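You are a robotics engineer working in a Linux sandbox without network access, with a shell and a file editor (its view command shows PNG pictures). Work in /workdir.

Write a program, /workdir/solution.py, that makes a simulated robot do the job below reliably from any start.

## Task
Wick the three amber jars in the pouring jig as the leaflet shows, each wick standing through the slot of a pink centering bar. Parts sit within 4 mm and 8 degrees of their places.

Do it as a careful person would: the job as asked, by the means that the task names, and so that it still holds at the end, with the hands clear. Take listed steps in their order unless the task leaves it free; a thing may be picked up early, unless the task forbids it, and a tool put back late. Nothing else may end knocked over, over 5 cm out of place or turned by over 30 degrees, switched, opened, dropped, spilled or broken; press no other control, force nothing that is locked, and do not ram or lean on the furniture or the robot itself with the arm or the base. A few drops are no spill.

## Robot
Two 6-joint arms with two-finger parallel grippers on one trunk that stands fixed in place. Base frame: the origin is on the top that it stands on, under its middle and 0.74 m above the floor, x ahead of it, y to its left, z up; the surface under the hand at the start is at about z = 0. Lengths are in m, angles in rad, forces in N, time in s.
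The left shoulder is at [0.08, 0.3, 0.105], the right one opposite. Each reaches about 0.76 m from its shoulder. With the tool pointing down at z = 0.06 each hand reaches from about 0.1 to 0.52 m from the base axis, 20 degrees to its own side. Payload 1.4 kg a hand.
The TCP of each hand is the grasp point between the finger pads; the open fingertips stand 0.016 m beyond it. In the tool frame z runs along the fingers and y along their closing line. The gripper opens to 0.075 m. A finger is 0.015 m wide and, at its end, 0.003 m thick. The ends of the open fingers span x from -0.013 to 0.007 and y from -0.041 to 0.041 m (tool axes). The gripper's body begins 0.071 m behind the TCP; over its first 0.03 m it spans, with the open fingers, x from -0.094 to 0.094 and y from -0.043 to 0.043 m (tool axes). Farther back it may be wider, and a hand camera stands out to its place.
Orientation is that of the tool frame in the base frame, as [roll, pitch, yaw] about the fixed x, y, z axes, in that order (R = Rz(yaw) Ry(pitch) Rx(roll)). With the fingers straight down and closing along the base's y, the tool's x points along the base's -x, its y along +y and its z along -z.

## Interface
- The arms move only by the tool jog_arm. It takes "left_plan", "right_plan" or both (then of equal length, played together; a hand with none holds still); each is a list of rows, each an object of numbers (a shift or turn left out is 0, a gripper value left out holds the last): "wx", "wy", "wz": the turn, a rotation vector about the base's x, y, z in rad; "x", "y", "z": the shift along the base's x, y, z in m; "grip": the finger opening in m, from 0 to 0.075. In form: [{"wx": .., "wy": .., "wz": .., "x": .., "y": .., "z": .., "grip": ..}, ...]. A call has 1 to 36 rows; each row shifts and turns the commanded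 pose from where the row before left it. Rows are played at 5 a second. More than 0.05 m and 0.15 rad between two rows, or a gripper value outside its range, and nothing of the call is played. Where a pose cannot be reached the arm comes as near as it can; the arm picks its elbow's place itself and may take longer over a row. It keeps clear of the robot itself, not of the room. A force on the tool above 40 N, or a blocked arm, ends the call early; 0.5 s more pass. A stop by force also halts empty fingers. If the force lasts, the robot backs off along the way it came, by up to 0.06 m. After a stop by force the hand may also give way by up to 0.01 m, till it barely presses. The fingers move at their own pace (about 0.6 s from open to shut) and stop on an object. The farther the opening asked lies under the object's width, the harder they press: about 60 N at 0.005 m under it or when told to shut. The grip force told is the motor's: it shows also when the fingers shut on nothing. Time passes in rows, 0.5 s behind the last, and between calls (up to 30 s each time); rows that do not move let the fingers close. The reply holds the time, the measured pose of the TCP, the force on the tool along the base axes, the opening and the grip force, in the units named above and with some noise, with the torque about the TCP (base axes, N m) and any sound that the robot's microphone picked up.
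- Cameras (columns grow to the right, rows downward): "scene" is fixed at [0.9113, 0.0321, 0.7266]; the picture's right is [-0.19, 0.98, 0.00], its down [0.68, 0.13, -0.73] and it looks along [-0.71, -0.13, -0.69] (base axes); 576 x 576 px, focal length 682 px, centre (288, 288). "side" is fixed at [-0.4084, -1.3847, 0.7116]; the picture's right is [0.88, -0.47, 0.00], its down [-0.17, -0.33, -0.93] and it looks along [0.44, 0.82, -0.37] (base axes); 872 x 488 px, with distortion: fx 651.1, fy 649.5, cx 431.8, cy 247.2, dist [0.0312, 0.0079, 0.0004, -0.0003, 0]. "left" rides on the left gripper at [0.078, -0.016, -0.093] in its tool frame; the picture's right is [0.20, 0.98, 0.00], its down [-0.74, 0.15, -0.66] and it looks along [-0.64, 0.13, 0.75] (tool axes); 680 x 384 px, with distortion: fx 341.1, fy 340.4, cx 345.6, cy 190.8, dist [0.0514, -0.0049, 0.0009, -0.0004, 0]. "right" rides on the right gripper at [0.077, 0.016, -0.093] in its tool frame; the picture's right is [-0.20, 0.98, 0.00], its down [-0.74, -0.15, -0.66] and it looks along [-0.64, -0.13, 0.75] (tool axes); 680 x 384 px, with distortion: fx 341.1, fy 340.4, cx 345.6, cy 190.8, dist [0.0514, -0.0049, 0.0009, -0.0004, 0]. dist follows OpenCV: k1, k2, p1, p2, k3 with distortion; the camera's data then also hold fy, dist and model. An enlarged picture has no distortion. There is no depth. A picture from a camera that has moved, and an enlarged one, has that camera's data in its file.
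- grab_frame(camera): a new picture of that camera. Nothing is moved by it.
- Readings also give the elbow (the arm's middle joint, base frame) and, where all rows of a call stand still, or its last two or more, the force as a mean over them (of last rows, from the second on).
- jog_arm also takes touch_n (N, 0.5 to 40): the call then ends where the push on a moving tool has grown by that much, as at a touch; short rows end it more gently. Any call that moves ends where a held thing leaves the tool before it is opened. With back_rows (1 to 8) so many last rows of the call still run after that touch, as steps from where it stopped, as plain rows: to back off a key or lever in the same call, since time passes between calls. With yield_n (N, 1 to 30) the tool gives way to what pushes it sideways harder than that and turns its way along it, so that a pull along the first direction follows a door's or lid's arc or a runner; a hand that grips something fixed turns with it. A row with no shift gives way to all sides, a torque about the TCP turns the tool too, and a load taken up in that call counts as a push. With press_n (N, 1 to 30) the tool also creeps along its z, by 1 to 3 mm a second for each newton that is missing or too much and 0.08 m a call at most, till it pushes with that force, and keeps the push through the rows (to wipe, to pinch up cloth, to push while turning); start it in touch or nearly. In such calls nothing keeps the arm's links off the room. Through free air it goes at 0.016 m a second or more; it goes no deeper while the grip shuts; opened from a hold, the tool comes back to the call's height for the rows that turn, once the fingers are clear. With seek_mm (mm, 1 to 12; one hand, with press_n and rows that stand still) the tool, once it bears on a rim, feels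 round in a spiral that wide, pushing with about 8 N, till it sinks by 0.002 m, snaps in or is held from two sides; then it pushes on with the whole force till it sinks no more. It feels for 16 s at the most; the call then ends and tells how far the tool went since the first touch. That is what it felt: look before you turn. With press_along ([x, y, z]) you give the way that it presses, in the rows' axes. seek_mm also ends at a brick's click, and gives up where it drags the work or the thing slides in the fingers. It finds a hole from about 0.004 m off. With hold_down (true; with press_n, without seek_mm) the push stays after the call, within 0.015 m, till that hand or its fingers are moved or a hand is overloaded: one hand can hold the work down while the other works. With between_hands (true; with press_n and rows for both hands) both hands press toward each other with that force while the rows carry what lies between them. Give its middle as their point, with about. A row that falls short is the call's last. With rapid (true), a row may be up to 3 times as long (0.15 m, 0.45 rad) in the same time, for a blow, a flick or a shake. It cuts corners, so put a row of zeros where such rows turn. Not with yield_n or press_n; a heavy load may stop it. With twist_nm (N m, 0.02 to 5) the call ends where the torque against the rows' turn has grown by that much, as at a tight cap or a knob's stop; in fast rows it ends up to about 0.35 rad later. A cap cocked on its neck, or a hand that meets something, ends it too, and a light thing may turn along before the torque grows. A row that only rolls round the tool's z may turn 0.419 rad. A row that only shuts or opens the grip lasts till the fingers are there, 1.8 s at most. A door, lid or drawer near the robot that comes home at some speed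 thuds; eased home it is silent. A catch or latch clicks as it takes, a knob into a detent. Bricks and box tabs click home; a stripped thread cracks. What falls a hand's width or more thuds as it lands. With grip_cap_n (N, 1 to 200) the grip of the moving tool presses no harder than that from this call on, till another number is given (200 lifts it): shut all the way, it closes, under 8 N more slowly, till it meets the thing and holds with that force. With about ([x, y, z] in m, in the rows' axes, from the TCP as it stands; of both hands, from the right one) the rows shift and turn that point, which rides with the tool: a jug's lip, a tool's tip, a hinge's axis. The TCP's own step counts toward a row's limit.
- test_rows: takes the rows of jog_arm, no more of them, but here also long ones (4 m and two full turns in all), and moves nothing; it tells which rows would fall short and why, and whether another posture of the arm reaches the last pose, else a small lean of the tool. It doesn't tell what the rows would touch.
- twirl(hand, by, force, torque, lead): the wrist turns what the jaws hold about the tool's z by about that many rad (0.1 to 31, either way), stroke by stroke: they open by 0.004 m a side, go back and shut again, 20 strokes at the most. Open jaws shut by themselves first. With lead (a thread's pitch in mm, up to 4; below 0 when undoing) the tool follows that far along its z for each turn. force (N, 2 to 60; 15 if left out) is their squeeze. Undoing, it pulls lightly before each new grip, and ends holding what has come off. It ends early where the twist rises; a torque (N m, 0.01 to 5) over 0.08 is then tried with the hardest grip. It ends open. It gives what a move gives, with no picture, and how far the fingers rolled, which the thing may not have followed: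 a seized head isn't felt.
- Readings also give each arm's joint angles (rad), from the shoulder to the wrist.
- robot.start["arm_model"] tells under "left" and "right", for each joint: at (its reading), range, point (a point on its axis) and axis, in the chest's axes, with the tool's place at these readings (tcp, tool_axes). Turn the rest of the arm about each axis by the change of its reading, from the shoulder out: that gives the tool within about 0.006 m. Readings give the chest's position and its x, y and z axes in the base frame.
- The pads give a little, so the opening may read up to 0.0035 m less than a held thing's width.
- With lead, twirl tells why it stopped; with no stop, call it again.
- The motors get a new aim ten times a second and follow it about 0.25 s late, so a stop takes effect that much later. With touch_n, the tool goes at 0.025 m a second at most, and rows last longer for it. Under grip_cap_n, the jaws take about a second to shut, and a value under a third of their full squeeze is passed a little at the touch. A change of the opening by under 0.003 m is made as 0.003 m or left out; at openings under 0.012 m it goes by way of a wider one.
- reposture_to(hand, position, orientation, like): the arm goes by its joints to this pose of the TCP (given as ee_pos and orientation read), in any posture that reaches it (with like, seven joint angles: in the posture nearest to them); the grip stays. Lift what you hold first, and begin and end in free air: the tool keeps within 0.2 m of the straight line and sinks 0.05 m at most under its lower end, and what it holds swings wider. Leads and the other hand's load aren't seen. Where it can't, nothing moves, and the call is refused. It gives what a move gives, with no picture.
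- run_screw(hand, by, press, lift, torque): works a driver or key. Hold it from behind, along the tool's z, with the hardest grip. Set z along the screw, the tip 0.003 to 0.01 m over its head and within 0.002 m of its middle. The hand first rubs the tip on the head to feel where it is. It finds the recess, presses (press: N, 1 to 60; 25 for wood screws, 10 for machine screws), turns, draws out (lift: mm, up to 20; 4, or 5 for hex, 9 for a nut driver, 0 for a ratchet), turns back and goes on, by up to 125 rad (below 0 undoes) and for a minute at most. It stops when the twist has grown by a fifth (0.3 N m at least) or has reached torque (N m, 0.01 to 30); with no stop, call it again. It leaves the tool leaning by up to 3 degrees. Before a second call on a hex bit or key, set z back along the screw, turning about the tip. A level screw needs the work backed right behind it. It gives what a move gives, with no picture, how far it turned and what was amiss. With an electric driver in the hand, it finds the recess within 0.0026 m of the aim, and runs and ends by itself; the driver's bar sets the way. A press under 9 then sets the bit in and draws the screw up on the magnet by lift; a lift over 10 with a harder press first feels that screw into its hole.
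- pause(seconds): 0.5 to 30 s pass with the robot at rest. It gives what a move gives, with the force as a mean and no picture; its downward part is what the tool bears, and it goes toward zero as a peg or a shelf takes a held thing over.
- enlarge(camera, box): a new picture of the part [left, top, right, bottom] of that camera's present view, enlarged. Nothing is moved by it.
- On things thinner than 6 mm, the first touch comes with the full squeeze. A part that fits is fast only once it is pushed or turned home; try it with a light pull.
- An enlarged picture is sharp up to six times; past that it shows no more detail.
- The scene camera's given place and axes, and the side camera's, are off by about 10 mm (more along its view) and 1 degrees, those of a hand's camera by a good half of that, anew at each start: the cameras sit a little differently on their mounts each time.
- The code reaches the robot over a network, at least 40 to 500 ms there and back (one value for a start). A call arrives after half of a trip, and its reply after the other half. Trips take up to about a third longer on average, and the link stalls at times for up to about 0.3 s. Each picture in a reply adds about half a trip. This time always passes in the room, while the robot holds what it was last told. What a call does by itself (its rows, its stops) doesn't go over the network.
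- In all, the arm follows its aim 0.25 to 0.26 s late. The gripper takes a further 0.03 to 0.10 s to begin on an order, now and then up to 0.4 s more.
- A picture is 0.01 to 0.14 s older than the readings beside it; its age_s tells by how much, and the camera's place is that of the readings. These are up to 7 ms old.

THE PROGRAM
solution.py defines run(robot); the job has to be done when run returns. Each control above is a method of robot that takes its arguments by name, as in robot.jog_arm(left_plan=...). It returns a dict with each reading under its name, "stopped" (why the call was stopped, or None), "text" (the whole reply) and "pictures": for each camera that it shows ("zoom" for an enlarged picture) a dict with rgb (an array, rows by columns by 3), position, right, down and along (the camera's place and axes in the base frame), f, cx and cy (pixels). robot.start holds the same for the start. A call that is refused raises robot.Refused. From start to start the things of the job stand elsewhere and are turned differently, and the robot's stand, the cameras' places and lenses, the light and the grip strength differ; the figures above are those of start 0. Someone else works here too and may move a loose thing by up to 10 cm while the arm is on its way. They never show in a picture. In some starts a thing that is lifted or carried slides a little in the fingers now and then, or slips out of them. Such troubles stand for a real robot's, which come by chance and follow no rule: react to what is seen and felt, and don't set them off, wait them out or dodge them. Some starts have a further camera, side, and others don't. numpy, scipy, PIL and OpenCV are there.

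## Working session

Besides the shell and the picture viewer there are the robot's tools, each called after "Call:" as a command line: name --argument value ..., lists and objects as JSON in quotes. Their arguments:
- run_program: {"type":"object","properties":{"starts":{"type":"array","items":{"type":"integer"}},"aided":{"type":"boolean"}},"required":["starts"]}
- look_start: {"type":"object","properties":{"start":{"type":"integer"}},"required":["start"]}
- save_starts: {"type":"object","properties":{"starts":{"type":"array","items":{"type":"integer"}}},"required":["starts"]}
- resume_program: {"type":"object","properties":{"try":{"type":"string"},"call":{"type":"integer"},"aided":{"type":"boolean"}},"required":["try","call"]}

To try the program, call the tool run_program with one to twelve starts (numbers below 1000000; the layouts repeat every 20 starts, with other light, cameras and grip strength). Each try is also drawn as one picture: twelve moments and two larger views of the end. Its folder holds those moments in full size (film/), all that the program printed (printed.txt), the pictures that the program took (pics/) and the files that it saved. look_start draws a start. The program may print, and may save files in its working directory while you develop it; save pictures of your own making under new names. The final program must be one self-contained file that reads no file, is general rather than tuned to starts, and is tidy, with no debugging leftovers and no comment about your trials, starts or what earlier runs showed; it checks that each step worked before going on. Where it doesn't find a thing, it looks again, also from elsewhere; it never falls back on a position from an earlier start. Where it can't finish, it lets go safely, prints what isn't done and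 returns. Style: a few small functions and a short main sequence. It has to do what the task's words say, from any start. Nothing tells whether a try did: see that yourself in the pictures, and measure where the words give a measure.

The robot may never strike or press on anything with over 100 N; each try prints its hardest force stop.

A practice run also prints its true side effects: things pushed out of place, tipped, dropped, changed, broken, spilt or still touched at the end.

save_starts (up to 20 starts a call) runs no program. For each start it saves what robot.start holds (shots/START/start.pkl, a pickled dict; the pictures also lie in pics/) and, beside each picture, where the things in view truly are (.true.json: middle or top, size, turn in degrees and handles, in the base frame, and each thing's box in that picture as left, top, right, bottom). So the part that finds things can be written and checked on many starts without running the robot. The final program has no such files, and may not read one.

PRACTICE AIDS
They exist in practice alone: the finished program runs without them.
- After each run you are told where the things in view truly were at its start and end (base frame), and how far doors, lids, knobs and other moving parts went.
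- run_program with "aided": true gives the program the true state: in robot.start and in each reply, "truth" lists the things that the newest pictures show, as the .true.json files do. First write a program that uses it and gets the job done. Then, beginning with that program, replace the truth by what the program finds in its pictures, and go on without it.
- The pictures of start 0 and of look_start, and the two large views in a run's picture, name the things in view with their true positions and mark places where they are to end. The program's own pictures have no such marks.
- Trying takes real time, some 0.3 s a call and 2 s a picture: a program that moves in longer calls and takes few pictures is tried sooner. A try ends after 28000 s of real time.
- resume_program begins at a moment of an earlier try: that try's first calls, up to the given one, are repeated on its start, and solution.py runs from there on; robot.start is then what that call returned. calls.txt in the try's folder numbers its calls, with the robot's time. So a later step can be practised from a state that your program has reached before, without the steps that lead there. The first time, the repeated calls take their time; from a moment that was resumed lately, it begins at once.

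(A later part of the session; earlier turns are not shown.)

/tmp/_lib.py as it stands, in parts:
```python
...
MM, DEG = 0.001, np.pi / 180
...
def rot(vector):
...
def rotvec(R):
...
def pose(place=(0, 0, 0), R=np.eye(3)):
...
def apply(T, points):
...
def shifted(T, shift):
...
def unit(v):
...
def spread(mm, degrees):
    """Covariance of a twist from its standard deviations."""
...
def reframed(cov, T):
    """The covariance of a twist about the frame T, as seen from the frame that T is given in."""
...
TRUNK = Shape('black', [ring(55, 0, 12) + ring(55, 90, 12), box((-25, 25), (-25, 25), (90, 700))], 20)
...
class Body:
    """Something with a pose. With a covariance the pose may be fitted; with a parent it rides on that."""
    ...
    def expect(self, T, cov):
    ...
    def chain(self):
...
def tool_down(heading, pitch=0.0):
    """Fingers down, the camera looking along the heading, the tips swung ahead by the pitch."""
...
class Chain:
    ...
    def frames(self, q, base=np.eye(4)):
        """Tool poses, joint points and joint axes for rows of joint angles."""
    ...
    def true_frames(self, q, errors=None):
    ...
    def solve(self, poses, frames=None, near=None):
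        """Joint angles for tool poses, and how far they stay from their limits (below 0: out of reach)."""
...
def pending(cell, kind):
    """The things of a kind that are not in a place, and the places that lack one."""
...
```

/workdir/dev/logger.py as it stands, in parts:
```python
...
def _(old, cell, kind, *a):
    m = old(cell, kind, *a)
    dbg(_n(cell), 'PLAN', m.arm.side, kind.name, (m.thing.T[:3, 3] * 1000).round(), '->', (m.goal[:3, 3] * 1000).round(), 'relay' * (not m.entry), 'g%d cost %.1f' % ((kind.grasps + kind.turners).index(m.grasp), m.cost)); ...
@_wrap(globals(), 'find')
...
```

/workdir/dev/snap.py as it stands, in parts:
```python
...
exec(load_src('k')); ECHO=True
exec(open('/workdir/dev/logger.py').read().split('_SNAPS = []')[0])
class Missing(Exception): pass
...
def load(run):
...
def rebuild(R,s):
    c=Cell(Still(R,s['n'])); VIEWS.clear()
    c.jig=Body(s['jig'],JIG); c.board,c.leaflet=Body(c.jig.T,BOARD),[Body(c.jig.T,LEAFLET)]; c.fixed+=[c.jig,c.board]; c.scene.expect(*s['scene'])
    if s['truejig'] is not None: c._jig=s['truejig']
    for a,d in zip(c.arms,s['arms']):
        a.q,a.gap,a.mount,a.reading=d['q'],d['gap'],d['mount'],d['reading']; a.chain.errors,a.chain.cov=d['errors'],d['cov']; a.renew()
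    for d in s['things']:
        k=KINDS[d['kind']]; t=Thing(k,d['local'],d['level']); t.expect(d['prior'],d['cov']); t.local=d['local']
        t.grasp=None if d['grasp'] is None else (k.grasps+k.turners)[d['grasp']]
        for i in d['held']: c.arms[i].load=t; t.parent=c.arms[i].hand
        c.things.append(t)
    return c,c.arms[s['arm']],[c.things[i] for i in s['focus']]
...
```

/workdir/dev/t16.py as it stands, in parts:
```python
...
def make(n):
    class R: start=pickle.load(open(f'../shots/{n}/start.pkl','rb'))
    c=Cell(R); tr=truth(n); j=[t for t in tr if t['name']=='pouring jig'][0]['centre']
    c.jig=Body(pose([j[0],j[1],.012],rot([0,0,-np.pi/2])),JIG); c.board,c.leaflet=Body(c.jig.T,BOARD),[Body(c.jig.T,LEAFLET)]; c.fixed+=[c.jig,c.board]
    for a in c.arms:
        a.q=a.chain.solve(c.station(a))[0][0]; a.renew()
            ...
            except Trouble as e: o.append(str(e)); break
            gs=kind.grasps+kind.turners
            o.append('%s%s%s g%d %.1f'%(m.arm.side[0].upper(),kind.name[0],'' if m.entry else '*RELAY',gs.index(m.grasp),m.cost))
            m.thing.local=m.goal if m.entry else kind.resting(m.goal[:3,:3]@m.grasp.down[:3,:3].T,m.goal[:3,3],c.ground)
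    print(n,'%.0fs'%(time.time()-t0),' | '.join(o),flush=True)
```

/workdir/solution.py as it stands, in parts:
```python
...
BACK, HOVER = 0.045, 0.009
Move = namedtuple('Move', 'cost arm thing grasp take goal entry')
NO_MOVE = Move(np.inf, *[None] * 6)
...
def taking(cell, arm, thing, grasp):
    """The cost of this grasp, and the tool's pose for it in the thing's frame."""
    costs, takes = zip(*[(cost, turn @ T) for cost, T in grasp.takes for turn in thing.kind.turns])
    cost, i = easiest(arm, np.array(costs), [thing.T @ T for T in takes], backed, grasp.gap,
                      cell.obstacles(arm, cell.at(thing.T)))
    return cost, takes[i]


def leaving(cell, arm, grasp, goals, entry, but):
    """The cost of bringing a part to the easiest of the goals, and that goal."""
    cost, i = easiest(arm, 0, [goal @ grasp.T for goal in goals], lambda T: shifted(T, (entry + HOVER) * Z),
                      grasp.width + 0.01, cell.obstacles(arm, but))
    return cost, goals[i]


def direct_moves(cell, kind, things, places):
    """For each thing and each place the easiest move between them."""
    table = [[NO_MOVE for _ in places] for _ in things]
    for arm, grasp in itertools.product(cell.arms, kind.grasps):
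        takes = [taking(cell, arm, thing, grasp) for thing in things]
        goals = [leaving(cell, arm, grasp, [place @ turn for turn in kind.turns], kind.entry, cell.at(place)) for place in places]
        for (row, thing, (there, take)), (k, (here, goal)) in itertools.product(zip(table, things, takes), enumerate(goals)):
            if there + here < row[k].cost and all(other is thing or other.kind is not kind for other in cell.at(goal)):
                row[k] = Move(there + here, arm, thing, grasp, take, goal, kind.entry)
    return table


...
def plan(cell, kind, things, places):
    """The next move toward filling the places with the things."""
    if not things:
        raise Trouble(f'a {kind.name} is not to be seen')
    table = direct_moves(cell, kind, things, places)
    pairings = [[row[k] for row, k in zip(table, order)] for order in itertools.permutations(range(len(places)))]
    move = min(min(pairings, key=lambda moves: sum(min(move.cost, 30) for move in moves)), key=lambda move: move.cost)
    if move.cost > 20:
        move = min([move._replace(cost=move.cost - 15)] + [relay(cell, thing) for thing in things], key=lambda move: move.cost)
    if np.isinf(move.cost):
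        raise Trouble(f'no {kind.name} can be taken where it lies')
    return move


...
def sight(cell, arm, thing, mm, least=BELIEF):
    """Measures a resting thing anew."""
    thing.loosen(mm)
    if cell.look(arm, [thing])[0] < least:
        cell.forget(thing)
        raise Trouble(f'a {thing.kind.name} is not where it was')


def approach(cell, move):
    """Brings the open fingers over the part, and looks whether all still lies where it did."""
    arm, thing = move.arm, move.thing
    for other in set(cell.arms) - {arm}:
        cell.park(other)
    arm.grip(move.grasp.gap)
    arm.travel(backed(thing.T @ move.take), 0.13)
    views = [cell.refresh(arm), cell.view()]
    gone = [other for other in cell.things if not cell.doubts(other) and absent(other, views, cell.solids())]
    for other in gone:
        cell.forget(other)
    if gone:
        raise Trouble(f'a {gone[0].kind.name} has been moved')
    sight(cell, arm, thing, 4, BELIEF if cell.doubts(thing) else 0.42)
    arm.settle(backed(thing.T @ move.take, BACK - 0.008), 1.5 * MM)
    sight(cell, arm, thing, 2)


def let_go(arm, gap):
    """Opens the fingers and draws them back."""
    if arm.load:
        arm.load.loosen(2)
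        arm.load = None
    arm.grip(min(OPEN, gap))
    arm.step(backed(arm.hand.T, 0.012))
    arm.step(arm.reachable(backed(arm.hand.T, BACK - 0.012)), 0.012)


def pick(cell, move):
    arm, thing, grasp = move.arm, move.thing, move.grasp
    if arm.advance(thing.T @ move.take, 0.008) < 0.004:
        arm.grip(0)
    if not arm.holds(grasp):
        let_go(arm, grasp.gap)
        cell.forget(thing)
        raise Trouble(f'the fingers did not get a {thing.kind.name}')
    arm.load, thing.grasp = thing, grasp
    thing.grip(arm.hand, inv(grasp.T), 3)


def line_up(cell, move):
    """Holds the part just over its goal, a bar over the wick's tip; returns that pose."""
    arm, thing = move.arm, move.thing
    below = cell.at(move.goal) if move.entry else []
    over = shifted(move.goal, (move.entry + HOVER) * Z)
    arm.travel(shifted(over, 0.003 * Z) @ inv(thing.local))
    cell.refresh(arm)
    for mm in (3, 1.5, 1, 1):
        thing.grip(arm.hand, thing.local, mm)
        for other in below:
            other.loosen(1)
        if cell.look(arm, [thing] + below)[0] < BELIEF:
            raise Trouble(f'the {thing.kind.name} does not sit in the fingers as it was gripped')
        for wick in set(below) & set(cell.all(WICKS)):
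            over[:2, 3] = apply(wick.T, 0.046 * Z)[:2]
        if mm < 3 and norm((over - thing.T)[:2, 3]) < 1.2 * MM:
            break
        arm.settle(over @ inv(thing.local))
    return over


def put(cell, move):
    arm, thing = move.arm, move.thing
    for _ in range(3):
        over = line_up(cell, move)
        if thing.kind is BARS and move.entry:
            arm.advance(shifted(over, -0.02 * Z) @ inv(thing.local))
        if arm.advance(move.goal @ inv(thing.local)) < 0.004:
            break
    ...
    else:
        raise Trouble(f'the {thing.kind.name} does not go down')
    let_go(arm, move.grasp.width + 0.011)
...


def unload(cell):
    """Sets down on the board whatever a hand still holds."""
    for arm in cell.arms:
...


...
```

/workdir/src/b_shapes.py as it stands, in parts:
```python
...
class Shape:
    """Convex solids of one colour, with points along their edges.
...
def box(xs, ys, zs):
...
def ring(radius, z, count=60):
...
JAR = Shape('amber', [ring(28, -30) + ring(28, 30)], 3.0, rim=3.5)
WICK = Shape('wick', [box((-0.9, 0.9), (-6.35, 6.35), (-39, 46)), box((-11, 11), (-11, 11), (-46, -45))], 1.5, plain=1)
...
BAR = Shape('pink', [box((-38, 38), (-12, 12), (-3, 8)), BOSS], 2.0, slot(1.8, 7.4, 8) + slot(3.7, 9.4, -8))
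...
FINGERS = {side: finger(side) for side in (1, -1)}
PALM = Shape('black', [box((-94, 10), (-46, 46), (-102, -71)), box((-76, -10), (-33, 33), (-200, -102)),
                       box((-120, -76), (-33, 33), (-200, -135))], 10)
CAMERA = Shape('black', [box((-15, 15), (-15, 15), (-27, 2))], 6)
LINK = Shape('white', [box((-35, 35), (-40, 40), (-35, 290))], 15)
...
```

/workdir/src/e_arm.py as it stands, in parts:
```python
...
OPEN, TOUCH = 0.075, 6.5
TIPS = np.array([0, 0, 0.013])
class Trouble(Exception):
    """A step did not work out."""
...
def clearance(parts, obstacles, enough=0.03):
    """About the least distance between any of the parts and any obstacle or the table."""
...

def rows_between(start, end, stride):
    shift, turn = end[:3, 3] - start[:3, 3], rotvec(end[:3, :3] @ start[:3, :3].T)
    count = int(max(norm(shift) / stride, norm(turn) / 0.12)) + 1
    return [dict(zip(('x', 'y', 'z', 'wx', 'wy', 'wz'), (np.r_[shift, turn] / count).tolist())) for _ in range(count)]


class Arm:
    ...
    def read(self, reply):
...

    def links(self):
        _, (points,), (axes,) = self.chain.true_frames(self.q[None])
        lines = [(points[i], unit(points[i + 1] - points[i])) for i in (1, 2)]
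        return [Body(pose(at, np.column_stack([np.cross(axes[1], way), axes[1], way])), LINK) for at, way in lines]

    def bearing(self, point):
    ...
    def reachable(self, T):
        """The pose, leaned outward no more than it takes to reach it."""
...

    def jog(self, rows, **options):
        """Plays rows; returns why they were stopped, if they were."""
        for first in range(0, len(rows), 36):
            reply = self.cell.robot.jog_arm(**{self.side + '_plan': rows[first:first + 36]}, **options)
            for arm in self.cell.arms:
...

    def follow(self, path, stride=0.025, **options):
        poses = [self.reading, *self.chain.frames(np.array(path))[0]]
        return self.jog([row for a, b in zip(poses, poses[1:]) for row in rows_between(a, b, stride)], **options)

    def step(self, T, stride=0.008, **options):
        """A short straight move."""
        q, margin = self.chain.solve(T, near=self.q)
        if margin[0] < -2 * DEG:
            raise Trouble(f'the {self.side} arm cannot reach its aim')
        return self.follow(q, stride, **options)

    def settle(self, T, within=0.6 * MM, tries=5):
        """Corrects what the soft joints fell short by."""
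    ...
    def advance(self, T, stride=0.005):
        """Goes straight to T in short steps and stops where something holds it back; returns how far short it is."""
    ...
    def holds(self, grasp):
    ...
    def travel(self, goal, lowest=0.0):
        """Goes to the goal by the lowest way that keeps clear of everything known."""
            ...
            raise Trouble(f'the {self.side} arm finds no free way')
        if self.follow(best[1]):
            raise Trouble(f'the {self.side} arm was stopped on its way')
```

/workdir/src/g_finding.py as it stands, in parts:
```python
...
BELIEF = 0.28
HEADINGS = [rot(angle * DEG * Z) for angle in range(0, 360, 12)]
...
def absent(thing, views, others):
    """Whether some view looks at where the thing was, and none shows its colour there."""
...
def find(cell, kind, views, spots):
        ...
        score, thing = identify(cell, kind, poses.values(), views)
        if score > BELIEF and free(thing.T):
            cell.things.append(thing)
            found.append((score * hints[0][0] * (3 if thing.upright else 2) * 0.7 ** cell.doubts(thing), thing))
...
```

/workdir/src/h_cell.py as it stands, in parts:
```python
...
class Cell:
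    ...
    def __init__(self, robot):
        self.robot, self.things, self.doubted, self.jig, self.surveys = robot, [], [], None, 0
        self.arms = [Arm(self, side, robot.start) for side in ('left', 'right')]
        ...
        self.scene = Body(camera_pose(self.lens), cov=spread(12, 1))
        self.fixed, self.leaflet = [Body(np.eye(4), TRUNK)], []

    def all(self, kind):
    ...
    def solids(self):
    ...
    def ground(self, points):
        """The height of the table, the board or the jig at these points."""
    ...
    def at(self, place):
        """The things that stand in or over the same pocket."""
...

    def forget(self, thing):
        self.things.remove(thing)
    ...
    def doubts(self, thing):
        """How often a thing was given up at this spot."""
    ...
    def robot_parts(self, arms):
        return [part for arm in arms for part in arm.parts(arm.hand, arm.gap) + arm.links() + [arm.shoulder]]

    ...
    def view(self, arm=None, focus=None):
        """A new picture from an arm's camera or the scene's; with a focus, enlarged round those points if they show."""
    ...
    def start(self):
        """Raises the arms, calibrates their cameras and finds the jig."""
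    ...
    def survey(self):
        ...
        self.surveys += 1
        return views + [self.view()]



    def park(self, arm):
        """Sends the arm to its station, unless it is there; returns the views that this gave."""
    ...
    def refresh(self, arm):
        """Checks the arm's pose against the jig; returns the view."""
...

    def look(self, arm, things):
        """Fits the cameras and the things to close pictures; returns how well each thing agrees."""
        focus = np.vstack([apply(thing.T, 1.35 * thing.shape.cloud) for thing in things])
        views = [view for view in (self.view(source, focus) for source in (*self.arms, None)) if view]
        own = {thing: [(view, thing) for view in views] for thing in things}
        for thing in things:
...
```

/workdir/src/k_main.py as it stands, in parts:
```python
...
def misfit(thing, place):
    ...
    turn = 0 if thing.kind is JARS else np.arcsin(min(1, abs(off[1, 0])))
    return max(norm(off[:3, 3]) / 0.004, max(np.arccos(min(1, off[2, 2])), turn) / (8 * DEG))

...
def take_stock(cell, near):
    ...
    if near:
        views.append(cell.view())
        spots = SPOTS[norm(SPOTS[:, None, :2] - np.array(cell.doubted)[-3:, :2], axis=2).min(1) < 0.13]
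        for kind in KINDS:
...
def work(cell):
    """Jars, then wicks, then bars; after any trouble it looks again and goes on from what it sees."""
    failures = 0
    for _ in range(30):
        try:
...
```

```bash
cd /workdir && cp -r src /tmp/src_bak1 && cat > src/f_kinds.py <<'E'
# ---------------------------------------------------------------- the parts

def probes(inner, outer):
    """Points that should (+1) and should not (-1) show a thing's colour, its origin first."""
    return np.array([(*p, 1) for p in [(0, 0, 0), *inner]] + [(*p, -1) for p in outer]) * (MM, MM, MM, 1)


def turned(degrees):
    return pose(R=rot(np.array(degrees) * DEG))


class Grasp:
    """The tool's pose in a part's frame, from where the fingertips touch it (mm), turned and then pitched.

    The fingers may come in askew by one of the slack angles: shutting, they turn the part square.
    Set down on the board, the grasp's frame is turned by `down`; from there the part settles by itself.
    """

    def __init__(self, touch, pitch, width, cost, turn=(0, 0, 0), slack=((0, 0, 0),), down=(0, 0, 0)):
        frame = pose(np.array(touch) * MM) @ turned(turn)
        tool = pose(R=tool_down(0, pitch * DEG)) @ pose(-TIPS)
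        self.T, self.down = frame @ tool, (turned(down) @ inv(frame))[:3, :3]
        self.takes = [(cost + (norm(skew) / 10) ** 2, frame @ turned(skew) @ tool) for skew in slack]
        self.width, self.gap = width * MM, min(OPEN, (width + 19) * MM)


class Kind:
    """One sort of part: how it looks, rests, is gripped and goes into its place.

    seat: its height over the board when in place. entry: how far above that it first meets the work.
    `grasps` take it to its place; `helpers` only serve to set it down in a handier way.
    """

    def __init__(self, name, shape, probes, rests, turns, seat, entry, grasps, helpers):
        self.name, self.shape, self.probes = name, shape, probes
        self.rests = [turned(turn)[:3, :3] for turn in rests]
        self.turns = [turned(360 * i / turns * Z) for i in range(turns)]
        self.ups = [rest[2] @ turn[:3, :3] for rest in self.rests for turn in self.turns] + [-Z]
        self.seat, self.entry, self.grasps, self.helpers = seat * MM, entry * MM, grasps, helpers

    def settled(self, R):
        """The nearest way of resting on a level surface."""
        up = max(self.ups, key=lambda up: up @ R[2])
        return R @ rot(unit(np.cross(up, R[2])) * np.arccos(min(1, up @ R[2])))

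    def resting(self, R, spot, ground):
        """The pose in which it meets the ground, let down over a spot."""
        points = self.shape.cloud @ R.T + spot * (X + Y)
        return pose((*spot[:2], np.max(ground(points) - points[:, 2])), R)


ROLLS, SKEWS = box(range(-21, 22, 7), (0,), (0,)), box(range(-28, 29, 14), (0,), (-20, 0, 20))
JARS = Kind('jar', JAR, probes(ring(23, -24, 6) + ring(23, 24, 6), ring(42, 0, 6)),
            rests=[(0, 0, 0), (0, 90, 0)], turns=24, seat=36, entry=16,
            grasps=[Grasp((0, 0, 4), pitch, 56, abs(pitch - 10) / 30) for pitch in (0, 10, 20, 30, 45)],
            helpers=[Grasp((0, 0, 0), pitch, 56, 1, down=(0, lean, 0))
                     for pitch, lean in ((45, 0), (55, 0), (-45, 0), (-55, -8), (90, 90), (135, 90), (-135, -90))])
WICKS = Kind('wick', WICK, probes([(0, 0, z) for z in (-32, -20, -10, 10, 20, 32, 42)], ring(16, 10, 4) + 2 * box((0,), (0,), (-62, 62))),
             rests=[(0, 0, 0), (0, 96, 0), (93, 0, 0)], turns=2, seat=57, entry=56,
             grasps=[Grasp((0, 0, 29), pitch, 1.8, abs(pitch - 12) / 15, (0, 0, 90)) for pitch in (10, 15, 20, 25, 35, 45, 55)],
             helpers=[Grasp((0, 0, -6), pitch, width, 1, (0, 0, turn), down=(0, lean, 0)) for width, turn in ((12.7, 0), (1.8, 90))
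                      for pitch, lean in ((60, 0), (-56, 0), (95, 95))])
BARS = Kind('bar', BAR, probes(box((-33, -17, 17, 33), (-8, 8), (2,)), box((-25, 25), (-24, 24), (0,)) + box((-50, 50), (0,), (0,))),
            rests=[(0, 0, 0), (90, 0, 0), (180, 0, 0)], turns=2, seat=69, entry=42,
            grasps=[Grasp((0, 0, z), pitch, 24, abs(pitch - 10) / 30 + max(z, 0), slack=ROLLS)
                    for pitch in (-10, 0, 10, 20) for z in (-1.5, 1.5)],
            helpers=[Grasp((x, 0, 1), pitch, 24, 2 + abs(x) / 10, slack=SKEWS) for x in (0, 25, -25) for pitch in (0, 20, 38)]
            + [Grasp((x, side * 3, z), pitch, width, abs(pitch) / 30 + abs(x) / 10, (-side * 90, 0, 0), SKEWS, (-side * 52, 0, 0))
               for x, z, width in ((0, 0, 16), (-31, 2.5, 11)) for pitch in (-15, 0, 15, 30, 42) for side in (1, -1)]
            + [Grasp((x, 0, 1), pitch, 24, 2, (180, 0, 0), ROLLS, (0, lean, 0)) for x, pitch, lean in ((-24, -36, -108), (24, 42, 108))])
KINDS = JARS, WICKS, BARS


class Thing(Body):
    """A jar, wick or bar; `level` tells that it rests on one flat surface, `sure` that its top is known."""

    def __init__(self, kind, T, level):
        super().__init__(T, kind.shape)
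        self.kind, self.level, self.grasp, self.sure = kind, level, None, kind is not JARS
        self.loosen(5)

    @property
    def upright(self):
        return self.T[2, 2] > 0.75

    def loosen(self, mm):
        """Expects it to rest within about so many millimetres of where it was."""
        T = pose(self.T[:3, 3], self.kind.settled(self.T[:3, :3])) if self.level else self.T
        spin = 0.1 if self.kind is JARS and (abs(T[2, 2]) > 0.5 or not self.level) else 3 * mm
        if self.level:
            cov = reframed(spread((mm, mm, 0.7), (0.7, 0.7, spin)), pose(R=T[:3, :3].T))
        else:
            cov = spread(mm, (2 * mm, 2 * mm, spin))
        self.parent = None
        self.expect(T, cov)

    def grip(self, hand, local, mm):
        """Expects it between the pads, where it may have slid and swung."""
        self.parent, self.level = hand, False
        self.expect(local, reframed(spread((mm, 0.3, mm), (0.6, 1.2 * mm, 0.6)), inv(local) @ pose(TIPS / 2)))


E
python3 - <<'E'
import re
def sub(f,a,b,n=1):
    s=open(f).read(); assert s.count(a)>=1,(f,a); open(f,'w').write(s.replace(a,b) if n==0 else s.replace(a,b,n))
sub('src/b_shapes.py',"CAMERA = Shape('black', [box((-15, 15), (-15, 15), (-27, 2))], 6)","CAMERA = Shape('black', [box((-18, 18), (-17, 17), (-30, 4)), box((-12, 12), (0, 95), (-30, -8))], 6)")
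sub('src/b_shapes.py',"box((-94, 10), (-46, 46), (-102, -71))","box((-96, 12), (-48, 48), (-104, -69))")
sub('src/e_arm.py','''def rows_between(start, end, stride):
    shift, turn = end[:3, 3] - start[:3, 3], rotvec(end[:3, :3] @ start[:3, :3].T)
    count = int(max(norm(shift) / stride, norm(turn) / 0.12)) + 1
''','''def rows_between(start, end, stride, swing):
    shift, turn = end[:3, 3] - start[:3, 3], rotvec(end[:3, :3] @ start[:3, :3].T)
    count = int(max(norm(shift) / stride, norm(turn) / swing)) + 1
''')
sub('src/e_arm.py','''    def links(self):
        _, (points,), (axes,) = self.chain.true_frames(self.q[None])
''','''    def links(self, q):
        """Upper arm and forearm at these joint angles."""
        _, (points,), (axes,) = self.chain.true_frames(q[None])
''')
sub('src/e_arm.py','''    def follow(self, path, stride=0.025, **options):
        poses = [self.reading, *self.chain.frames(np.array(path))[0]]
        return self.jog([row for a, b in zip(poses, poses[1:]) for row in rows_between(a, b, stride)], **options)

    def step(self, T, stride=0.008, **options):
        """A short straight move."""
        q, margin = self.chain.solve(T, near=self.q)
        if margin[0] < -2 * DEG:
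            raise Trouble(f'the {self.side} arm cannot reach its aim')
        return self.follow(q, stride, **options)
''','''    def rows(self, path, stride, swing=0.12):
        """The rows that lead through a path of joint angles."""
        poses = [self.reading, *self.chain.frames(path)[0]]
        return [row for a, b in zip(poses, poses[1:]) for row in rows_between(a, b, stride, swing)]

    def may_go(self, T):
        """Whether the arm gets to the pose, and a little nearer, without meeting the robot's body."""
        q = self.chain.solve(shifted(T, -0.004 * rot(self.bearing(T[:3, 3]) * Z) @ X))[0][0]
        rows = self.rows(np.linspace(self.q, q, 9)[1:], 1, 4)
        return 'meet' not in self.cell.robot.test_rows(**{self.side + '_plan': rows})['text']

    def step(self, T, stride=0.008):
        """A short straight move."""
        q, margin = self.chain.solve(T, near=self.q)
        if margin[0] < -2 * DEG:
            raise Trouble(f'the {self.side} arm cannot reach its aim')
        return self.jog(self.rows(q, stride))
''')
sub('src/e_arm.py',"    def jog(self, rows, **options):","    def jog(self, rows):")
sub('src/e_arm.py',"rows[first:first + 36]}, **options)","rows[first:first + 36]})")
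sub('src/e_arm.py',"if self.follow(best[1]):","if self.jog(self.rows(best[1], 0.025)):")
sub('src/h_cell.py',"arm.links() +","arm.links(arm.q) +")
sub('src/h_cell.py',"self.robot, self.things, self.doubted, self.jig, self.surveys = robot, [], [], None, 0","self.robot, self.jig, self.surveys = robot, None, 0\n        self.things, self.doubted, self.shunned = [], [], []")
sub('src/h_cell.py',"        return views + [self.view()]\n\n\n\n","        return views + [self.view()]\n\n")
sub('src/h_cell.py','''    def forget(self, thing):''','''    def over(self, place):
        """The things that reach over the pocket with any part."""
        return [thing for thing in self.things if norm((apply(thing.T, thing.shape.cloud) - place[:3, 3])[:, :2], axis=1).min() < 0.03]

    def forget(self, thing):''')
E
cat > src/i_planning.py <<'E'
# ---------------------------------------------------------------- planning

BACK, HOVER = 0.045, 0.009
Move = namedtuple('Move', 'cost arm thing grasp take goal entry')
NO_MOVE = Move(np.inf, *[None] * 6)


def backed(T, distance=BACK):
    return T @ pose(-distance * Z)


def easiest(cell, arm, costs, poses, rise, gap, but):
    """Of tool poses the one that the arm takes best, also drawn back and raised: its cost and index."""
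    poses, obstacles = np.array(poses), cell.obstacles(arm, but)
    ways = np.array([poses, poses @ backed(np.eye(4)), pose(rise * Z) @ poses])
    q, margin = arm.chain.solve(ways)
    margin, reach = margin.reshape(3, -1).min(0), norm(poses[:, :2, 3] - arm.chain.points[0, :2], axis=1)
    costs = costs + 0.15 * q[:len(poses), 5] ** 2 + 3 * reach ** 2 + np.maximum(0, 2 - margin / (6 * DEG)) ** 2
    for failed in cell.shunned:
        costs += 4 * np.all(np.abs(poses - failed) < (0.2, 0.2, 0.2, 0.012), axis=(1, 2))
    best = np.inf, 0
    for i in np.argsort(costs):
        if margin[i] > 2 * DEG and costs[i] < best[0] and arm.room(poses[i], gap, []) > MM:
            room = min(arm.room(T, gap, obstacles + arm.links(q[i])[:1]) for T in ways[:, i])
            cost = costs[i] + max(0, 2 - room / 0.006) ** 2
            if room > MM and cost < best[0] and (poses[i, 0, 3] > 0.24 or arm.may_go(poses[i])):
                best = cost, i
    return best


def taking(cell, arm, thing, grasp):
    """The cost of this grasp, and the tool's pose for it in the thing's frame."""
    costs, takes = zip(*[(cost, turn @ T) for cost, T in grasp.takes for turn in thing.kind.turns])
    cost, i = easiest(cell, arm, np.array(costs), thing.T @ takes, 0.02, grasp.gap, cell.at(thing.T))
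    return cost, takes[i]


def leaving(cell, arm, grasp, goals, entry, but):
    """The cost of bringing a part to the easiest of the goals, and that goal."""
    cost, i = easiest(cell, arm, 0, goals @ grasp.T, entry + HOVER, grasp.width + 0.011, but)
    return cost, goals[i]


def direct_moves(cell, kind, things, places):
    """For each thing and each place the easiest move between them."""
    table = [[NO_MOVE for _ in places] for _ in things]
    for arm, grasp in itertools.product(cell.arms, kind.grasps):
        takes = [taking(cell, arm, thing, grasp) for thing in things]
        goals = [leaving(cell, arm, grasp, place @ kind.turns, kind.entry, cell.at(place)) for place in places]
        for (row, thing, (there, take)), (k, (here, goal)) in itertools.product(zip(table, things, takes), enumerate(goals)):
            if there + here < row[k].cost:
                row[k] = Move(there + here, arm, thing, grasp, take, goal, kind.entry)
    return table


def setting_down(cell, arm, thing, grasp):
    """The cost of setting the thing on a free spot of the board, and the pose to leave it in.

    What cannot be stood upright at once is laid crosswise, as the wrists swing farthest that way.
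    """
    spots = apply(cell.jig.T, np.array(box(range(-160, 161, 40), (100, 130, 160), (0,))) * MM)
    others = np.vstack([apply(other.T, other.shape.cloud) for other in cell.things if other is not thing] + [-X])
    room = norm(spots[:, None, :2] - others[:, :2], axis=2).min(1)
    spots = spots[np.argsort(0.2 * norm(spots - spots.mean(0), axis=1) - np.minimum(room, 0.09))[:4]]
    lying = thing.kind.settled(grasp.down)[2, 2] < 0.5
    goals = [thing.kind.resting(R @ grasp.down, spot, cell.ground) for spot in spots
             for R in ([rot(side * 90 * DEG * Z) for side in (1, -1)] if lying else HEADINGS)]
    cost, goal = leaving(cell, arm, grasp, np.array(goals), 0, [thing])
    return cost + 8 * lying, goal


def relay(cell, thing):
    """A move that sets the thing on a free spot, where it is easier to take."""
    best = NO_MOVE
    for arm, grasp in itertools.product(cell.arms, thing.kind.grasps + thing.kind.helpers):
        there, take = taking(cell, arm, thing, grasp)
        if there < best.cost:
            here, goal = setting_down(cell, arm, thing, grasp)
            if there + here < best.cost:
                best = Move(there + here, arm, thing, grasp, take, goal, 0)
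    return best


def next_move(cell, kind, things, places):
    """The next move toward filling the places with the things; what lies in a place's way goes first."""
    for place in places:
        blocking = [thing for other in KINDS[KINDS.index(kind):] for thing in cell.over(place) if thing.kind is other]
        if blocking:
            if len(blocking) > 1 or blocking[0].kind is not kind:
                return relay(cell, blocking[-1])
            things, places = blocking, [place]
            break
    table = direct_moves(cell, kind, things, places)
    pairings = [[row[k] for row, k in zip(table, order)] for order in itertools.permutations(range(len(places)))]
    move = min(min(pairings, key=lambda moves: sum(min(move.cost, 30) for move in moves)), key=lambda move: move.cost)
    if move.cost > 20:
        move = min([move._replace(cost=move.cost - 15)] + [relay(cell, thing) for thing in things], key=lambda move: move.cost)
    return move


def plan(cell, kind, things, places):
    if not things:
        raise Trouble(f'a {kind.name} is not to be seen')
    move = next_move(cell, kind, things, places)
    if np.isinf(move.cost):
        raise Trouble(f'no {kind.name} can be taken where it lies')
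    return move


E
cat > src/j_handling.py <<'E'
# ---------------------------------------------------------------- handling

TIPPING = [pose(np.array((x, 0, z)) * MM) @ turned((0, tilt, 0))
           for x, z, tilt in ((2, 11, -7), (2, 5.2, -7), (-3, 5.2, -7), (-3, 0, 0), (0, 0, 0))]


def sight(cell, arm, thing, mm, least=BELIEF):
    """Measures a resting thing anew."""
    thing.loosen(mm)
    if cell.look(arm, [thing])[0] < least:
        cell.forget(thing)
        raise Trouble(f'a {thing.kind.name} is not where it was')


def approach(cell, move):
    """Brings the open fingers over the part, and looks whether all still lies where it did."""
    arm, thing = move.arm, move.thing
    for other in set(cell.arms) - {arm}:
        cell.park(other)
    arm.grip(move.grasp.gap)
    arm.travel(backed(thing.T @ move.take), 0.13)
    views = [cell.refresh(arm), cell.view()]
    for other in [other for other in cell.things if absent(other, views, cell.solids())]:
        if absent(other, cell.close_views([other]), cell.solids()):
            cell.forget(other)
            raise Trouble(f'a {other.kind.name} has been moved')
    sight(cell, arm, thing, 4, BELIEF if cell.doubts(thing) else 0.38)
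    arm.settle(backed(thing.T @ move.take, BACK - 0.008), 1.5 * MM)
    sight(cell, arm, thing, 2)


def let_go(arm, gap):
    """Opens the fingers and draws them back."""
    if arm.load:
        arm.load.loosen(2)
        arm.load = None
    arm.grip(min(OPEN, gap))
    arm.step(backed(arm.hand.T, 0.012))
    arm.step(arm.reachable(backed(arm.hand.T, BACK - 0.012)), 0.012)


def pick(cell, move):
    """Grips the part and lifts it clear of what it stood on or in."""
    arm, thing, grasp = move.arm, move.thing, move.grasp
    rise = max([0.01] + [(place - thing.T)[2, 3] + thing.kind.entry + HOVER for place in cell.places(thing.kind) if thing in cell.at(place)])
    if arm.advance(thing.T @ move.take, 0.008) < 0.004:
        arm.grip(0)
    if not arm.holds(grasp):
        cell.shunned.append(thing.T @ move.take)
        let_go(arm, grasp.gap)
        cell.forget(thing)
        raise Trouble(f'the fingers did not get a {thing.kind.name}')
    arm.load, thing.grasp = thing, grasp
    thing.grip(arm.hand, inv(grasp.T), 3)
    arm.step(arm.reachable(shifted(arm.hand.T, rise * Z)))


def line_up(cell, move):
    """Holds the part just over its goal, a bar over the wick's tip; returns that pose."""
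    arm, thing = move.arm, move.thing
    below = cell.at(move.goal) if move.entry else []
    over = shifted(move.goal, (move.entry + HOVER) * Z)
    arm.travel(shifted(over, 0.003 * Z) @ inv(thing.local))
    cell.refresh(arm)
    for mm in (3, 1.5, 1, 1):
        thing.grip(arm.hand, thing.local, mm)
        for other in below:
            other.loosen(1)
        if cell.look(arm, [thing] + below)[0] < BELIEF:
            raise Trouble(f'the {thing.kind.name} does not sit in the fingers as it was gripped')
        for wick in set(below) & set(cell.all(WICKS)):
            over[:2, 3] = apply(wick.T, 0.046 * Z)[:2]
        if mm < 3 and norm((over - thing.T)[:2, 3]) < 1.2 * MM:
            break
        arm.settle(over @ inv(thing.local))
    return over


def way_down(move, over):
    """The part's poses on its way to the goal. A bar is threaded on the wick, then tipped into the jar one end first."""
    if move.thing.kind is BARS and move.entry:
        return [shifted(over, -0.02 * Z), *(move.goal @ TIPPING)]
    return [move.goal]


def is_open(arm, jar):
    """Feels with the shut fingertips whether a standing jar is open at the top."""
    above = pose(jar.T[:3, 3] + 0.058 * Z, tool_down(arm.bearing(jar.T[:3, 3]), 10 * DEG))
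    arm.travel(above)
    arm.grip(0.004)
    short = arm.advance(shifted(above, -0.026 * Z))
    arm.step(above)
    return short < 0.005


def put(cell, move):
    """Brings the part to its goal, lets go of it and looks how it stands."""
    arm, thing = move.arm, move.thing
    for slack in (1.6 * MM, 2 * MM, 4 * MM) if move.entry else (6 * MM,) * 2:
        over = line_up(cell, move)
        if all(arm.advance(T @ inv(thing.local), 0.004) < 0.006 for T in way_down(move, over)) and (thing.T - move.goal)[2, 3] < slack:
            break
        arm.step(shifted(arm.hand.T, (over - thing.T)[2, 3] * Z))
    else:
        cell.shunned.append(move.goal @ move.grasp.T)
        raise Trouble(f'the {thing.kind.name} does not go down')
    let_go(arm, move.grasp.width + 0.011)
    if not move.entry:
        thing.local = thing.kind.resting(thing.kind.settled(thing.T[:3, :3]), thing.T[:3, 3], cell.ground)
    thing.level = True
    sight(cell, arm, thing, 1.5 if move.entry else 7)
    if thing.upright and not thing.sure:
        thing.local, thing.sure = thing.T @ turned((0 if is_open(arm, thing) else 180, 0, 0)), True
    cell.park(arm)


def unload(cell):
    """Sets down on the board whatever a hand still holds."""
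    for arm in cell.arms:
        if arm.load:
            thing = arm.load
            goal = setting_down(cell, arm, thing, thing.grasp)[1] @ inv(thing.local)
            arm.travel(shifted(goal, 0.02 * Z))
            arm.advance(goal)
            let_go(arm, thing.grasp.gap)
            cell.forget(thing)


E
python3 - <<'E'
def sub(f,a,b,n=1):
    s=open(f).read(); assert s.count(a)>=1,(f,a); open(f,'w').write(s.replace(a,b) if n==0 else s.replace(a,b,n))
sub('src/h_cell.py','''    def look(self, arm, things):
        """Fits the cameras and the things to close pictures; returns how well each thing agrees."""
        focus = np.vstack([apply(thing.T, 1.35 * thing.shape.cloud) for thing in things])
        views = [view for view in (self.view(source, focus) for source in (*self.arms, None)) if view]
''','''    def zooms(self, focus):
        """Enlarged views of the points from each camera that has them in sight."""
        return [view for view in (self.view(source, focus) for source in (*self.arms, None)) if view]

    def close_views(self, things):
        return self.zooms(np.vstack([apply(thing.T, 1.35 * thing.shape.cloud) for thing in things]))

    def look(self, arm, things):
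        """Fits the cameras and the things to close pictures; returns how well each thing agrees."""
        views = self.close_views(things)
''')
sub('src/g_finding.py',"        if score > BELIEF and free(thing.T):\n","        thing.sure |= thing.upright and not cell.doubted\n        if score > BELIEF and free(thing.T):\n")
sub('src/k_main.py',"    return max(norm(off[:3, 3]) / 0.004,","    return max(norm(off[:3, 3] * (1, 1, 1.3)) / 0.004,")
sub('src/k_main.py',"max(np.arccos(min(1, off[2, 2])), turn)","max(np.arccos(np.clip(off[2, 2], -1, 1)), turn)")
sub('src/k_main.py',"        views.append(cell.view())\n","        views += [cell.view(), *cell.zooms(cell.doubted[-1] * (X + Y) + np.array(ring(0.11, 0.01, 8) + ring(0.09, 0.09, 8)))]\n")
sub('src/k_main.py',"range(30)","range(45)")
sub('dev/logger.py',"kind.turners","kind.helpers",0)
sub('dev/logger.py',"m.arm.side, kind.name,","m.arm.side, m.thing.kind.name,")
sub('dev/logger.py',"((kind.grasps + kind.helpers).index(m.grasp)","((m.thing.kind.grasps + m.thing.kind.helpers).index(m.grasp)")
sub('dev/snap.py',"k.turners","k.helpers",0)
sub('dev/t16.py',"gs=kind.grasps+kind.turners","kind2=m.thing.kind; gs=kind2.grasps+kind2.helpers")
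sub('dev/t16.py',"kind.resting(m.goal[:3,:3]@m.grasp.down[:3,:3].T,","kind2.resting(kind2.settled(m.goal[:3,:3]),")
sub('dev/t16.py',"    class R: start=pickle.load(open(f'../shots/{n}/start.pkl','rb'))","    class R:\n        start=pickle.load(open(f'../shots/{n}/start.pkl','rb')); calls=0\n        @classmethod\n        def test_rows(s,**k): s.calls+=1; return dict(text='ok')")
sub('dev/t16.py',"print(n,'%.0fs'%(time.time()-t0),","print(n,'%.0fs'%(time.time()-t0),c.robot.calls,")
E
cd dev; export OMP_NUM_THREADS=1; (python3 t16.py 0 1 2 3 4 5 6 7 8 9 > /tmp/a.txt & python3 t16.py 10 11 12 13 14 15 16 17 18 19 > /tmp/b.txt; wait; cat /tmp/a.txt /tmp/b.txt)
```

```text
0 13s 7 Lj g1 0.6 | Lj g1 0.9 | Rj g2 1.2 | Rw g1 1.0 | Rw g1 1.3 | Rw g3 1.9 | Rb g4 2.2 | Rb g4 2.3 | Rb*RELAY g18 18.3 | Rb g4 4.4
1 15s 32 Lj g1 0.6 | Rj g1 0.8 | Rj g2 1.4 | Rw g1 1.0 | Rw g1 1.3 | Rw g3 1.9 | Rb g4 1.8 | Rb g4 2.1 | Rb*RELAY g20 11.5 | Rb g4 4.4
2 8s 0 Lj g1 0.5 | Lj g1 0.9 | Lj g2 1.6 | Rw g1 1.0 | Lw g2 1.6 | Rw g2 1.7 | Rb g4 2.1 | Rb g4 2.4 | Rb g6 3.4
3 9s 223 Lj g1 0.6 | Rj g1 0.6 | Rj g1 0.8 | Rw g1 1.2 | Lw g2 1.5 | Rw g2 1.6 | Rb g4 1.7 | Rb g4 2.3 | Lb g5 7.6
4 8s 19 Lj g1 0.5 | Lj g1 0.9 | Lj g2 1.5 | Lw g1 1.1 | Rw g1 1.4 | Lw g2 1.7 | Rb g4 2.1 | Rb g4 2.1 | Rb g6 2.9
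5 8s 3 Lj g1 0.4 | Lj g1 0.8 | Lj g1 0.9 | Lw g1 1.1 | Rw g1 1.4 | Lw g2 1.7 | Rb g4 2.4 | Rb g4 2.5 | Lb g7 7.8
6 8s 217 Lj g1 0.5 | Rj g1 0.7 | Lj g1 1.0 | Rw g1 0.9 | Rw g1 1.3 | Lw g3 2.1 | Rb g4 2.0 | Rb g4 2.2 | Rb g4 2.3
7 15s 21 Lj g1 0.4 | Lj g1 0.9 | Rj g2 1.3 | Lw g1 1.1 | Rw g1 1.4 | Lw g2 1.7 | Rb g4 2.6 | Rb g4 2.7 | Rb*RELAY g30 4.9 | Lb g4 3.1
8 11s 196 Rj g1 0.5 | Lj g1 0.6 | Rj g1 0.9 | Rw g1 0.9 | Rw g1 1.0 | Rw g2 1.4 | Rb g4 1.9 | Rb g4 2.1 | Rb*RELAY g18 14.9 | Rb g2 2.5
9 7s 220 Lj g1 0.4 | Rj g1 0.5 | Lj g1 0.7 | Rw g1 1.2 | Lw g2 1.5 | Rw g2 1.6 | Rb g4 1.9 | Rb g4 2.2 | Rb g4 2.7
10 8s 52 Lj g1 0.6 | Lj g1 0.6 | Lj g1 1.1 | Lw g1 1.1 | Rw g1 1.4 | Lw g2 1.7 | Rb g4 2.4 | Rb g4 2.5 | Rb g6 3.6
11 8s 27 Lj g1 0.4 | Lj g1 0.7 | Lj g1 1.1 | Lw g1 1.1 | Rw g1 1.4 | Lw g2 1.7 | Rb g4 2.9 | Lb g4 4.6 | Rb g2 6.0
12 8s 0 Lj g1 0.4 | Lj g1 0.7 | Lj g1 1.1 | Lw g1 1.1 | Rw g1 1.4 | Lw g2 1.7 | Rb g4 2.7 | Rb g6 2.9 | Rb g5 7.2
13 8s 0 Lj g1 0.4 | Lj g1 0.7 | Lj g1 1.0 | Lw g1 1.1 | Rw g1 1.4 | Lw g2 1.7 | Rb g4 2.2 | Rb g6 2.3 | Lb g6 3.3
14 7s 11 Lj g1 0.6 | Lj g1 0.9 | Rj g2 1.4 | Rw g1 1.0 | Rw g1 1.3 | Rw g3 1.9 | Rb g4 0.8 | Rb g4 1.9 | Lb g6 3.4
15 8s 44 Lj g1 0.6 | Rj g1 0.7 | Lj g1 0.9 | Rw g1 1.0 | Rw g1 1.3 | Rw g3 1.9 | Rb g4 1.9 | Rb g4 2.3 | Rb g4 2.4
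16 8s 9 Lj g1 0.5 | Lj g1 0.6 | Lj g1 1.0 | Lw g1 1.1 | Rw g1 1.4 | Lw g2 1.7 | Rb g4 2.9 | Rb g6 3.6 | Rb g5 7.3
17 8s 93 Lj g1 0.5 | Lj g1 0.8 | Rj g2 1.5 | Lw g1 1.1 | Rw g1 1.4 | Lw g2 1.7 | Rb g4 1.7 | Rb g4 2.0 | Lb g4 2.1
18 9s 36 Lj g1 0.6 | Lj g1 1.1 | Rj g2 1.2 | Rw g1 1.0 | Rw g1 1.3 | Rw g3 1.9 | Rb g2 2.4 | Rb g4 2.4 | Rb g4 2.5
19 9s 193 Lj g1 0.3 | Lj g1 0.4 | Rj g1 0.7 | Lw g1 0.9 | Lw g1 1.2 | Rw g2 2.0 | Lb g4 2.2 | Rb g6 3.1 | Rb g5 7.2
```

```bash
cd /workdir && python3 - <<'E'
def sub(f,a,b,n=1):
    s=open(f).read(); assert s.count(a)>=1,(f,a); open(f,'w').write(s.replace(a,b) if n==0 else s.replace(a,b,n))
sub('src/f_kinds.py',"range(-28, 29, 14)","range(-28, 29, 7)")
sub('src/i_planning.py',"(poses[i, 0, 3] > 0.24 or arm.may_go(poses[i]))","arm.may_go(poses[i])")
sub('src/e_arm.py','''without meeting the robot's body."""
''','''without meeting the robot's body."""
        if min(norm(T[:2, 3] - side * self.chain.points[0, :2] * (abs(side), 1)) for side in (1, 0)) > 0.18 and self.sign * T[1, 3] > -0.2:
            return True
''')
s=open('src/e_arm.py').read()
a=s.index("        if min(norm(T[:2, 3] - side"); b=s.index("            return True",a)
s=s[:a]+"        if all(norm((T - body.T)[:2, 3]) > 0.18 for body in [self.cell.trunk] + [arm.shoulder for arm in self.cell.arms]):\n"+s[b:]
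open('src/e_arm.py','w').write(s)
sub('src/h_cell.py',"        self.fixed, self.leaflet = [Body(np.eye(4), TRUNK)], []","        self.trunk = Body(np.eye(4), TRUNK)\n        self.fixed, self.leaflet = [self.trunk], []")
E
cd dev; cat > t23.py <<'E'
"""Random fallen parts: how many moves until each is in its place."""
from t16 import *
CASES={'jl':(JARS,(0,90,0)),'ji':(JARS,(180,0,0)),'wf':(WICKS,(0,96,0)),'we':(WICKS,(93,0,0)),'bs':(BARS,(90,0,0)),'bi':(BARS,(180,0,0))}
rng=np.random.default_rng(1)
for case in sys.argv[2:]:
    kind,turn=CASES[case]; res=[]
    for trial in range(int(sys.argv[1])):
        n=rng.integers(20); c=make(n)
        for k in KINDS[:KINDS.index(kind)]:
            for t,p in zip(c.all(k),c.places(k)): t.local=p
        ts=c.all(kind); rng.shuffle(ts); done=rng.integers(3); ps=c.places(kind); rng.shuffle(ps)
        for t,p in list(zip(ts,ps))[:done]: t.local=p
        th=ts[-1]; home=th.T[:3,3].copy()
        for _ in range(200):
            spot=home+np.r_[rng.normal(0,0.04,2),0]; th.local=kind.resting(rot(rng.uniform(0,7)*Z)@turned(turn)[:3,:3],spot,c.ground)
            pts=apply(th.T,th.shape.cloud); g=c.ground(pts)
            if np.ptp(g)==0 and g[0]<0.02 and clearance([Body(shifted(th.T,.004*Z),th.shape)],[o for o in c.things if o is not th]+[c.jig]+c.leaflet)>0.002: break
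        o=[]; p0=th.T.copy()
        for _ in range(7):
            things,places=pending(c,kind)
            if th not in things: break
            try: m=plan(c,kind,things,places)
            except Trouble as e: o.append('FAIL'); break
            k2=m.thing.kind
            if m.thing is th: o.append('%s%s%d(%.0f)'%(m.arm.side[0].upper(),'' if m.entry else '*',(k2.grasps+k2.helpers).index(m.grasp),m.cost))
            m.thing.local=m.goal if m.entry else k2.resting(k2.settled(m.goal[:3,:3]),m.goal[:3,3],c.ground)
        else: o.append('LOOP')
        ax=p0[:3,0 if kind is BARS else 2]
        res.append(' '.join(o)+(' [L%d %d,%d ax%.0f]'%(n,*(p0[:2,3]*1000),np.degrees(np.arctan2(ax[1],ax[0]))) if 'FAIL' in o or 'LOOP' in o else ''))
    print(case,' | '.join(res),flush=True)
E
export OMP_NUM_THREADS=1; (timeout 560 python3 t23.py 12 jl ji bs > /tmp/a.txt & timeout 560 python3 t23.py 12 wf we bi > /tmp/b.txt; wait; cat /tmp/a.txt /tmp/b.txt)
```

```text
jl R*10(14) L4(2) | L*8(2) R2(1) | L4(3) | L*9(10) R*8(6) L1(1) | L*9(10) R*8(9) L1(1) | L*9(10) R*8(9) L1(1) | FAIL [L1 450,-88 ax-17] | R*8(8) L1(1) | L*9(11) R*8(5) R1(1) | L*8(2) L1(1) | L*9(10) R*8(9) L1(1) | L*9(10) R*8(5) R2(1)
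ji L*11(10) R*8(6) R2(1) | L*11(11) R*8(5) R2(1) | L*11(10) R*8(9) L1(1) | L*11(11) R*8(9) L1(1) | L*11(10) R*8(9) L1(1) | L*11(10) R*8(7) L1(1) | L*11(10) R*8(9) L1(1) | L*10(10) R*8(9) L1(1) | L*11(10) R*8(7) L2(1) | L*11(11) R*8(6) R2(1) | L*11(10) R*8(9) L1(1) | L*10(10) R*8(4) L1(1)
bs R*20(3) R2(3) | L*19(4) L4(2) | R*20(4) R4(4) | R*20(3) R4(4) | L*19(5) L4(2) | R*20(8) R2(3) | L*19(11) L4(2) | L*21(6) L4(4) | R*29(6) R4(3) | R*29(6) L6(3) | L*19(5) L2(2) | R*20(4) R4(4)
wf FAIL [L9 346,-83 ax132] | L*8(5) L2(2) | L*9(12) L*9(11) L*9(11) L*9(11) L*9(11) LOOP [L9 396,55 ax26] | FAIL [L5 403,-46 ax46] | L*9(14) R*8(7) R3(2) | FAIL [L17 345,-82 ax104] | R*9(11) L*8(6) L2(2) | R*9(12) L*8(7) R2(2) | R*8(7) R2(2) | R*9(11) L*8(8) R2(2) | R*8(6) R2(2) | FAIL [L9 319,-45 ax127]
we L*11(5) L2(2) | R*11(5) L2(2) | R*11(7) L4(3) | L*11(5) R1(1) | L*12(11) R*11(5) L2(2) | R6(6) | R*12(10) L*11(5) R1(1) | L*12(11) R*11(5) L2(2) | L6(7) | FAIL [L10 460,-102 ax66] | R6(6) | L6(6)
bi FAIL [L7 514,-308 ax51] | FAIL [L9 123,-254 ax23] | FAIL [L7 411,-127 ax-99] | FAIL [L16 437,-189 ax-5] | FAIL [L8 115,-337 ax12] | FAIL [L16 182,-196 ax-82] | FAIL [L9 330,-65 ax20] | FAIL [L1 450,-255 ax-136] | FAIL [L3 114,-183 ax55] | FAIL [L11 152,-174 ax109] | FAIL [L16 377,-340 ax-151] | FAIL [L6 411,-361 ax70]
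```

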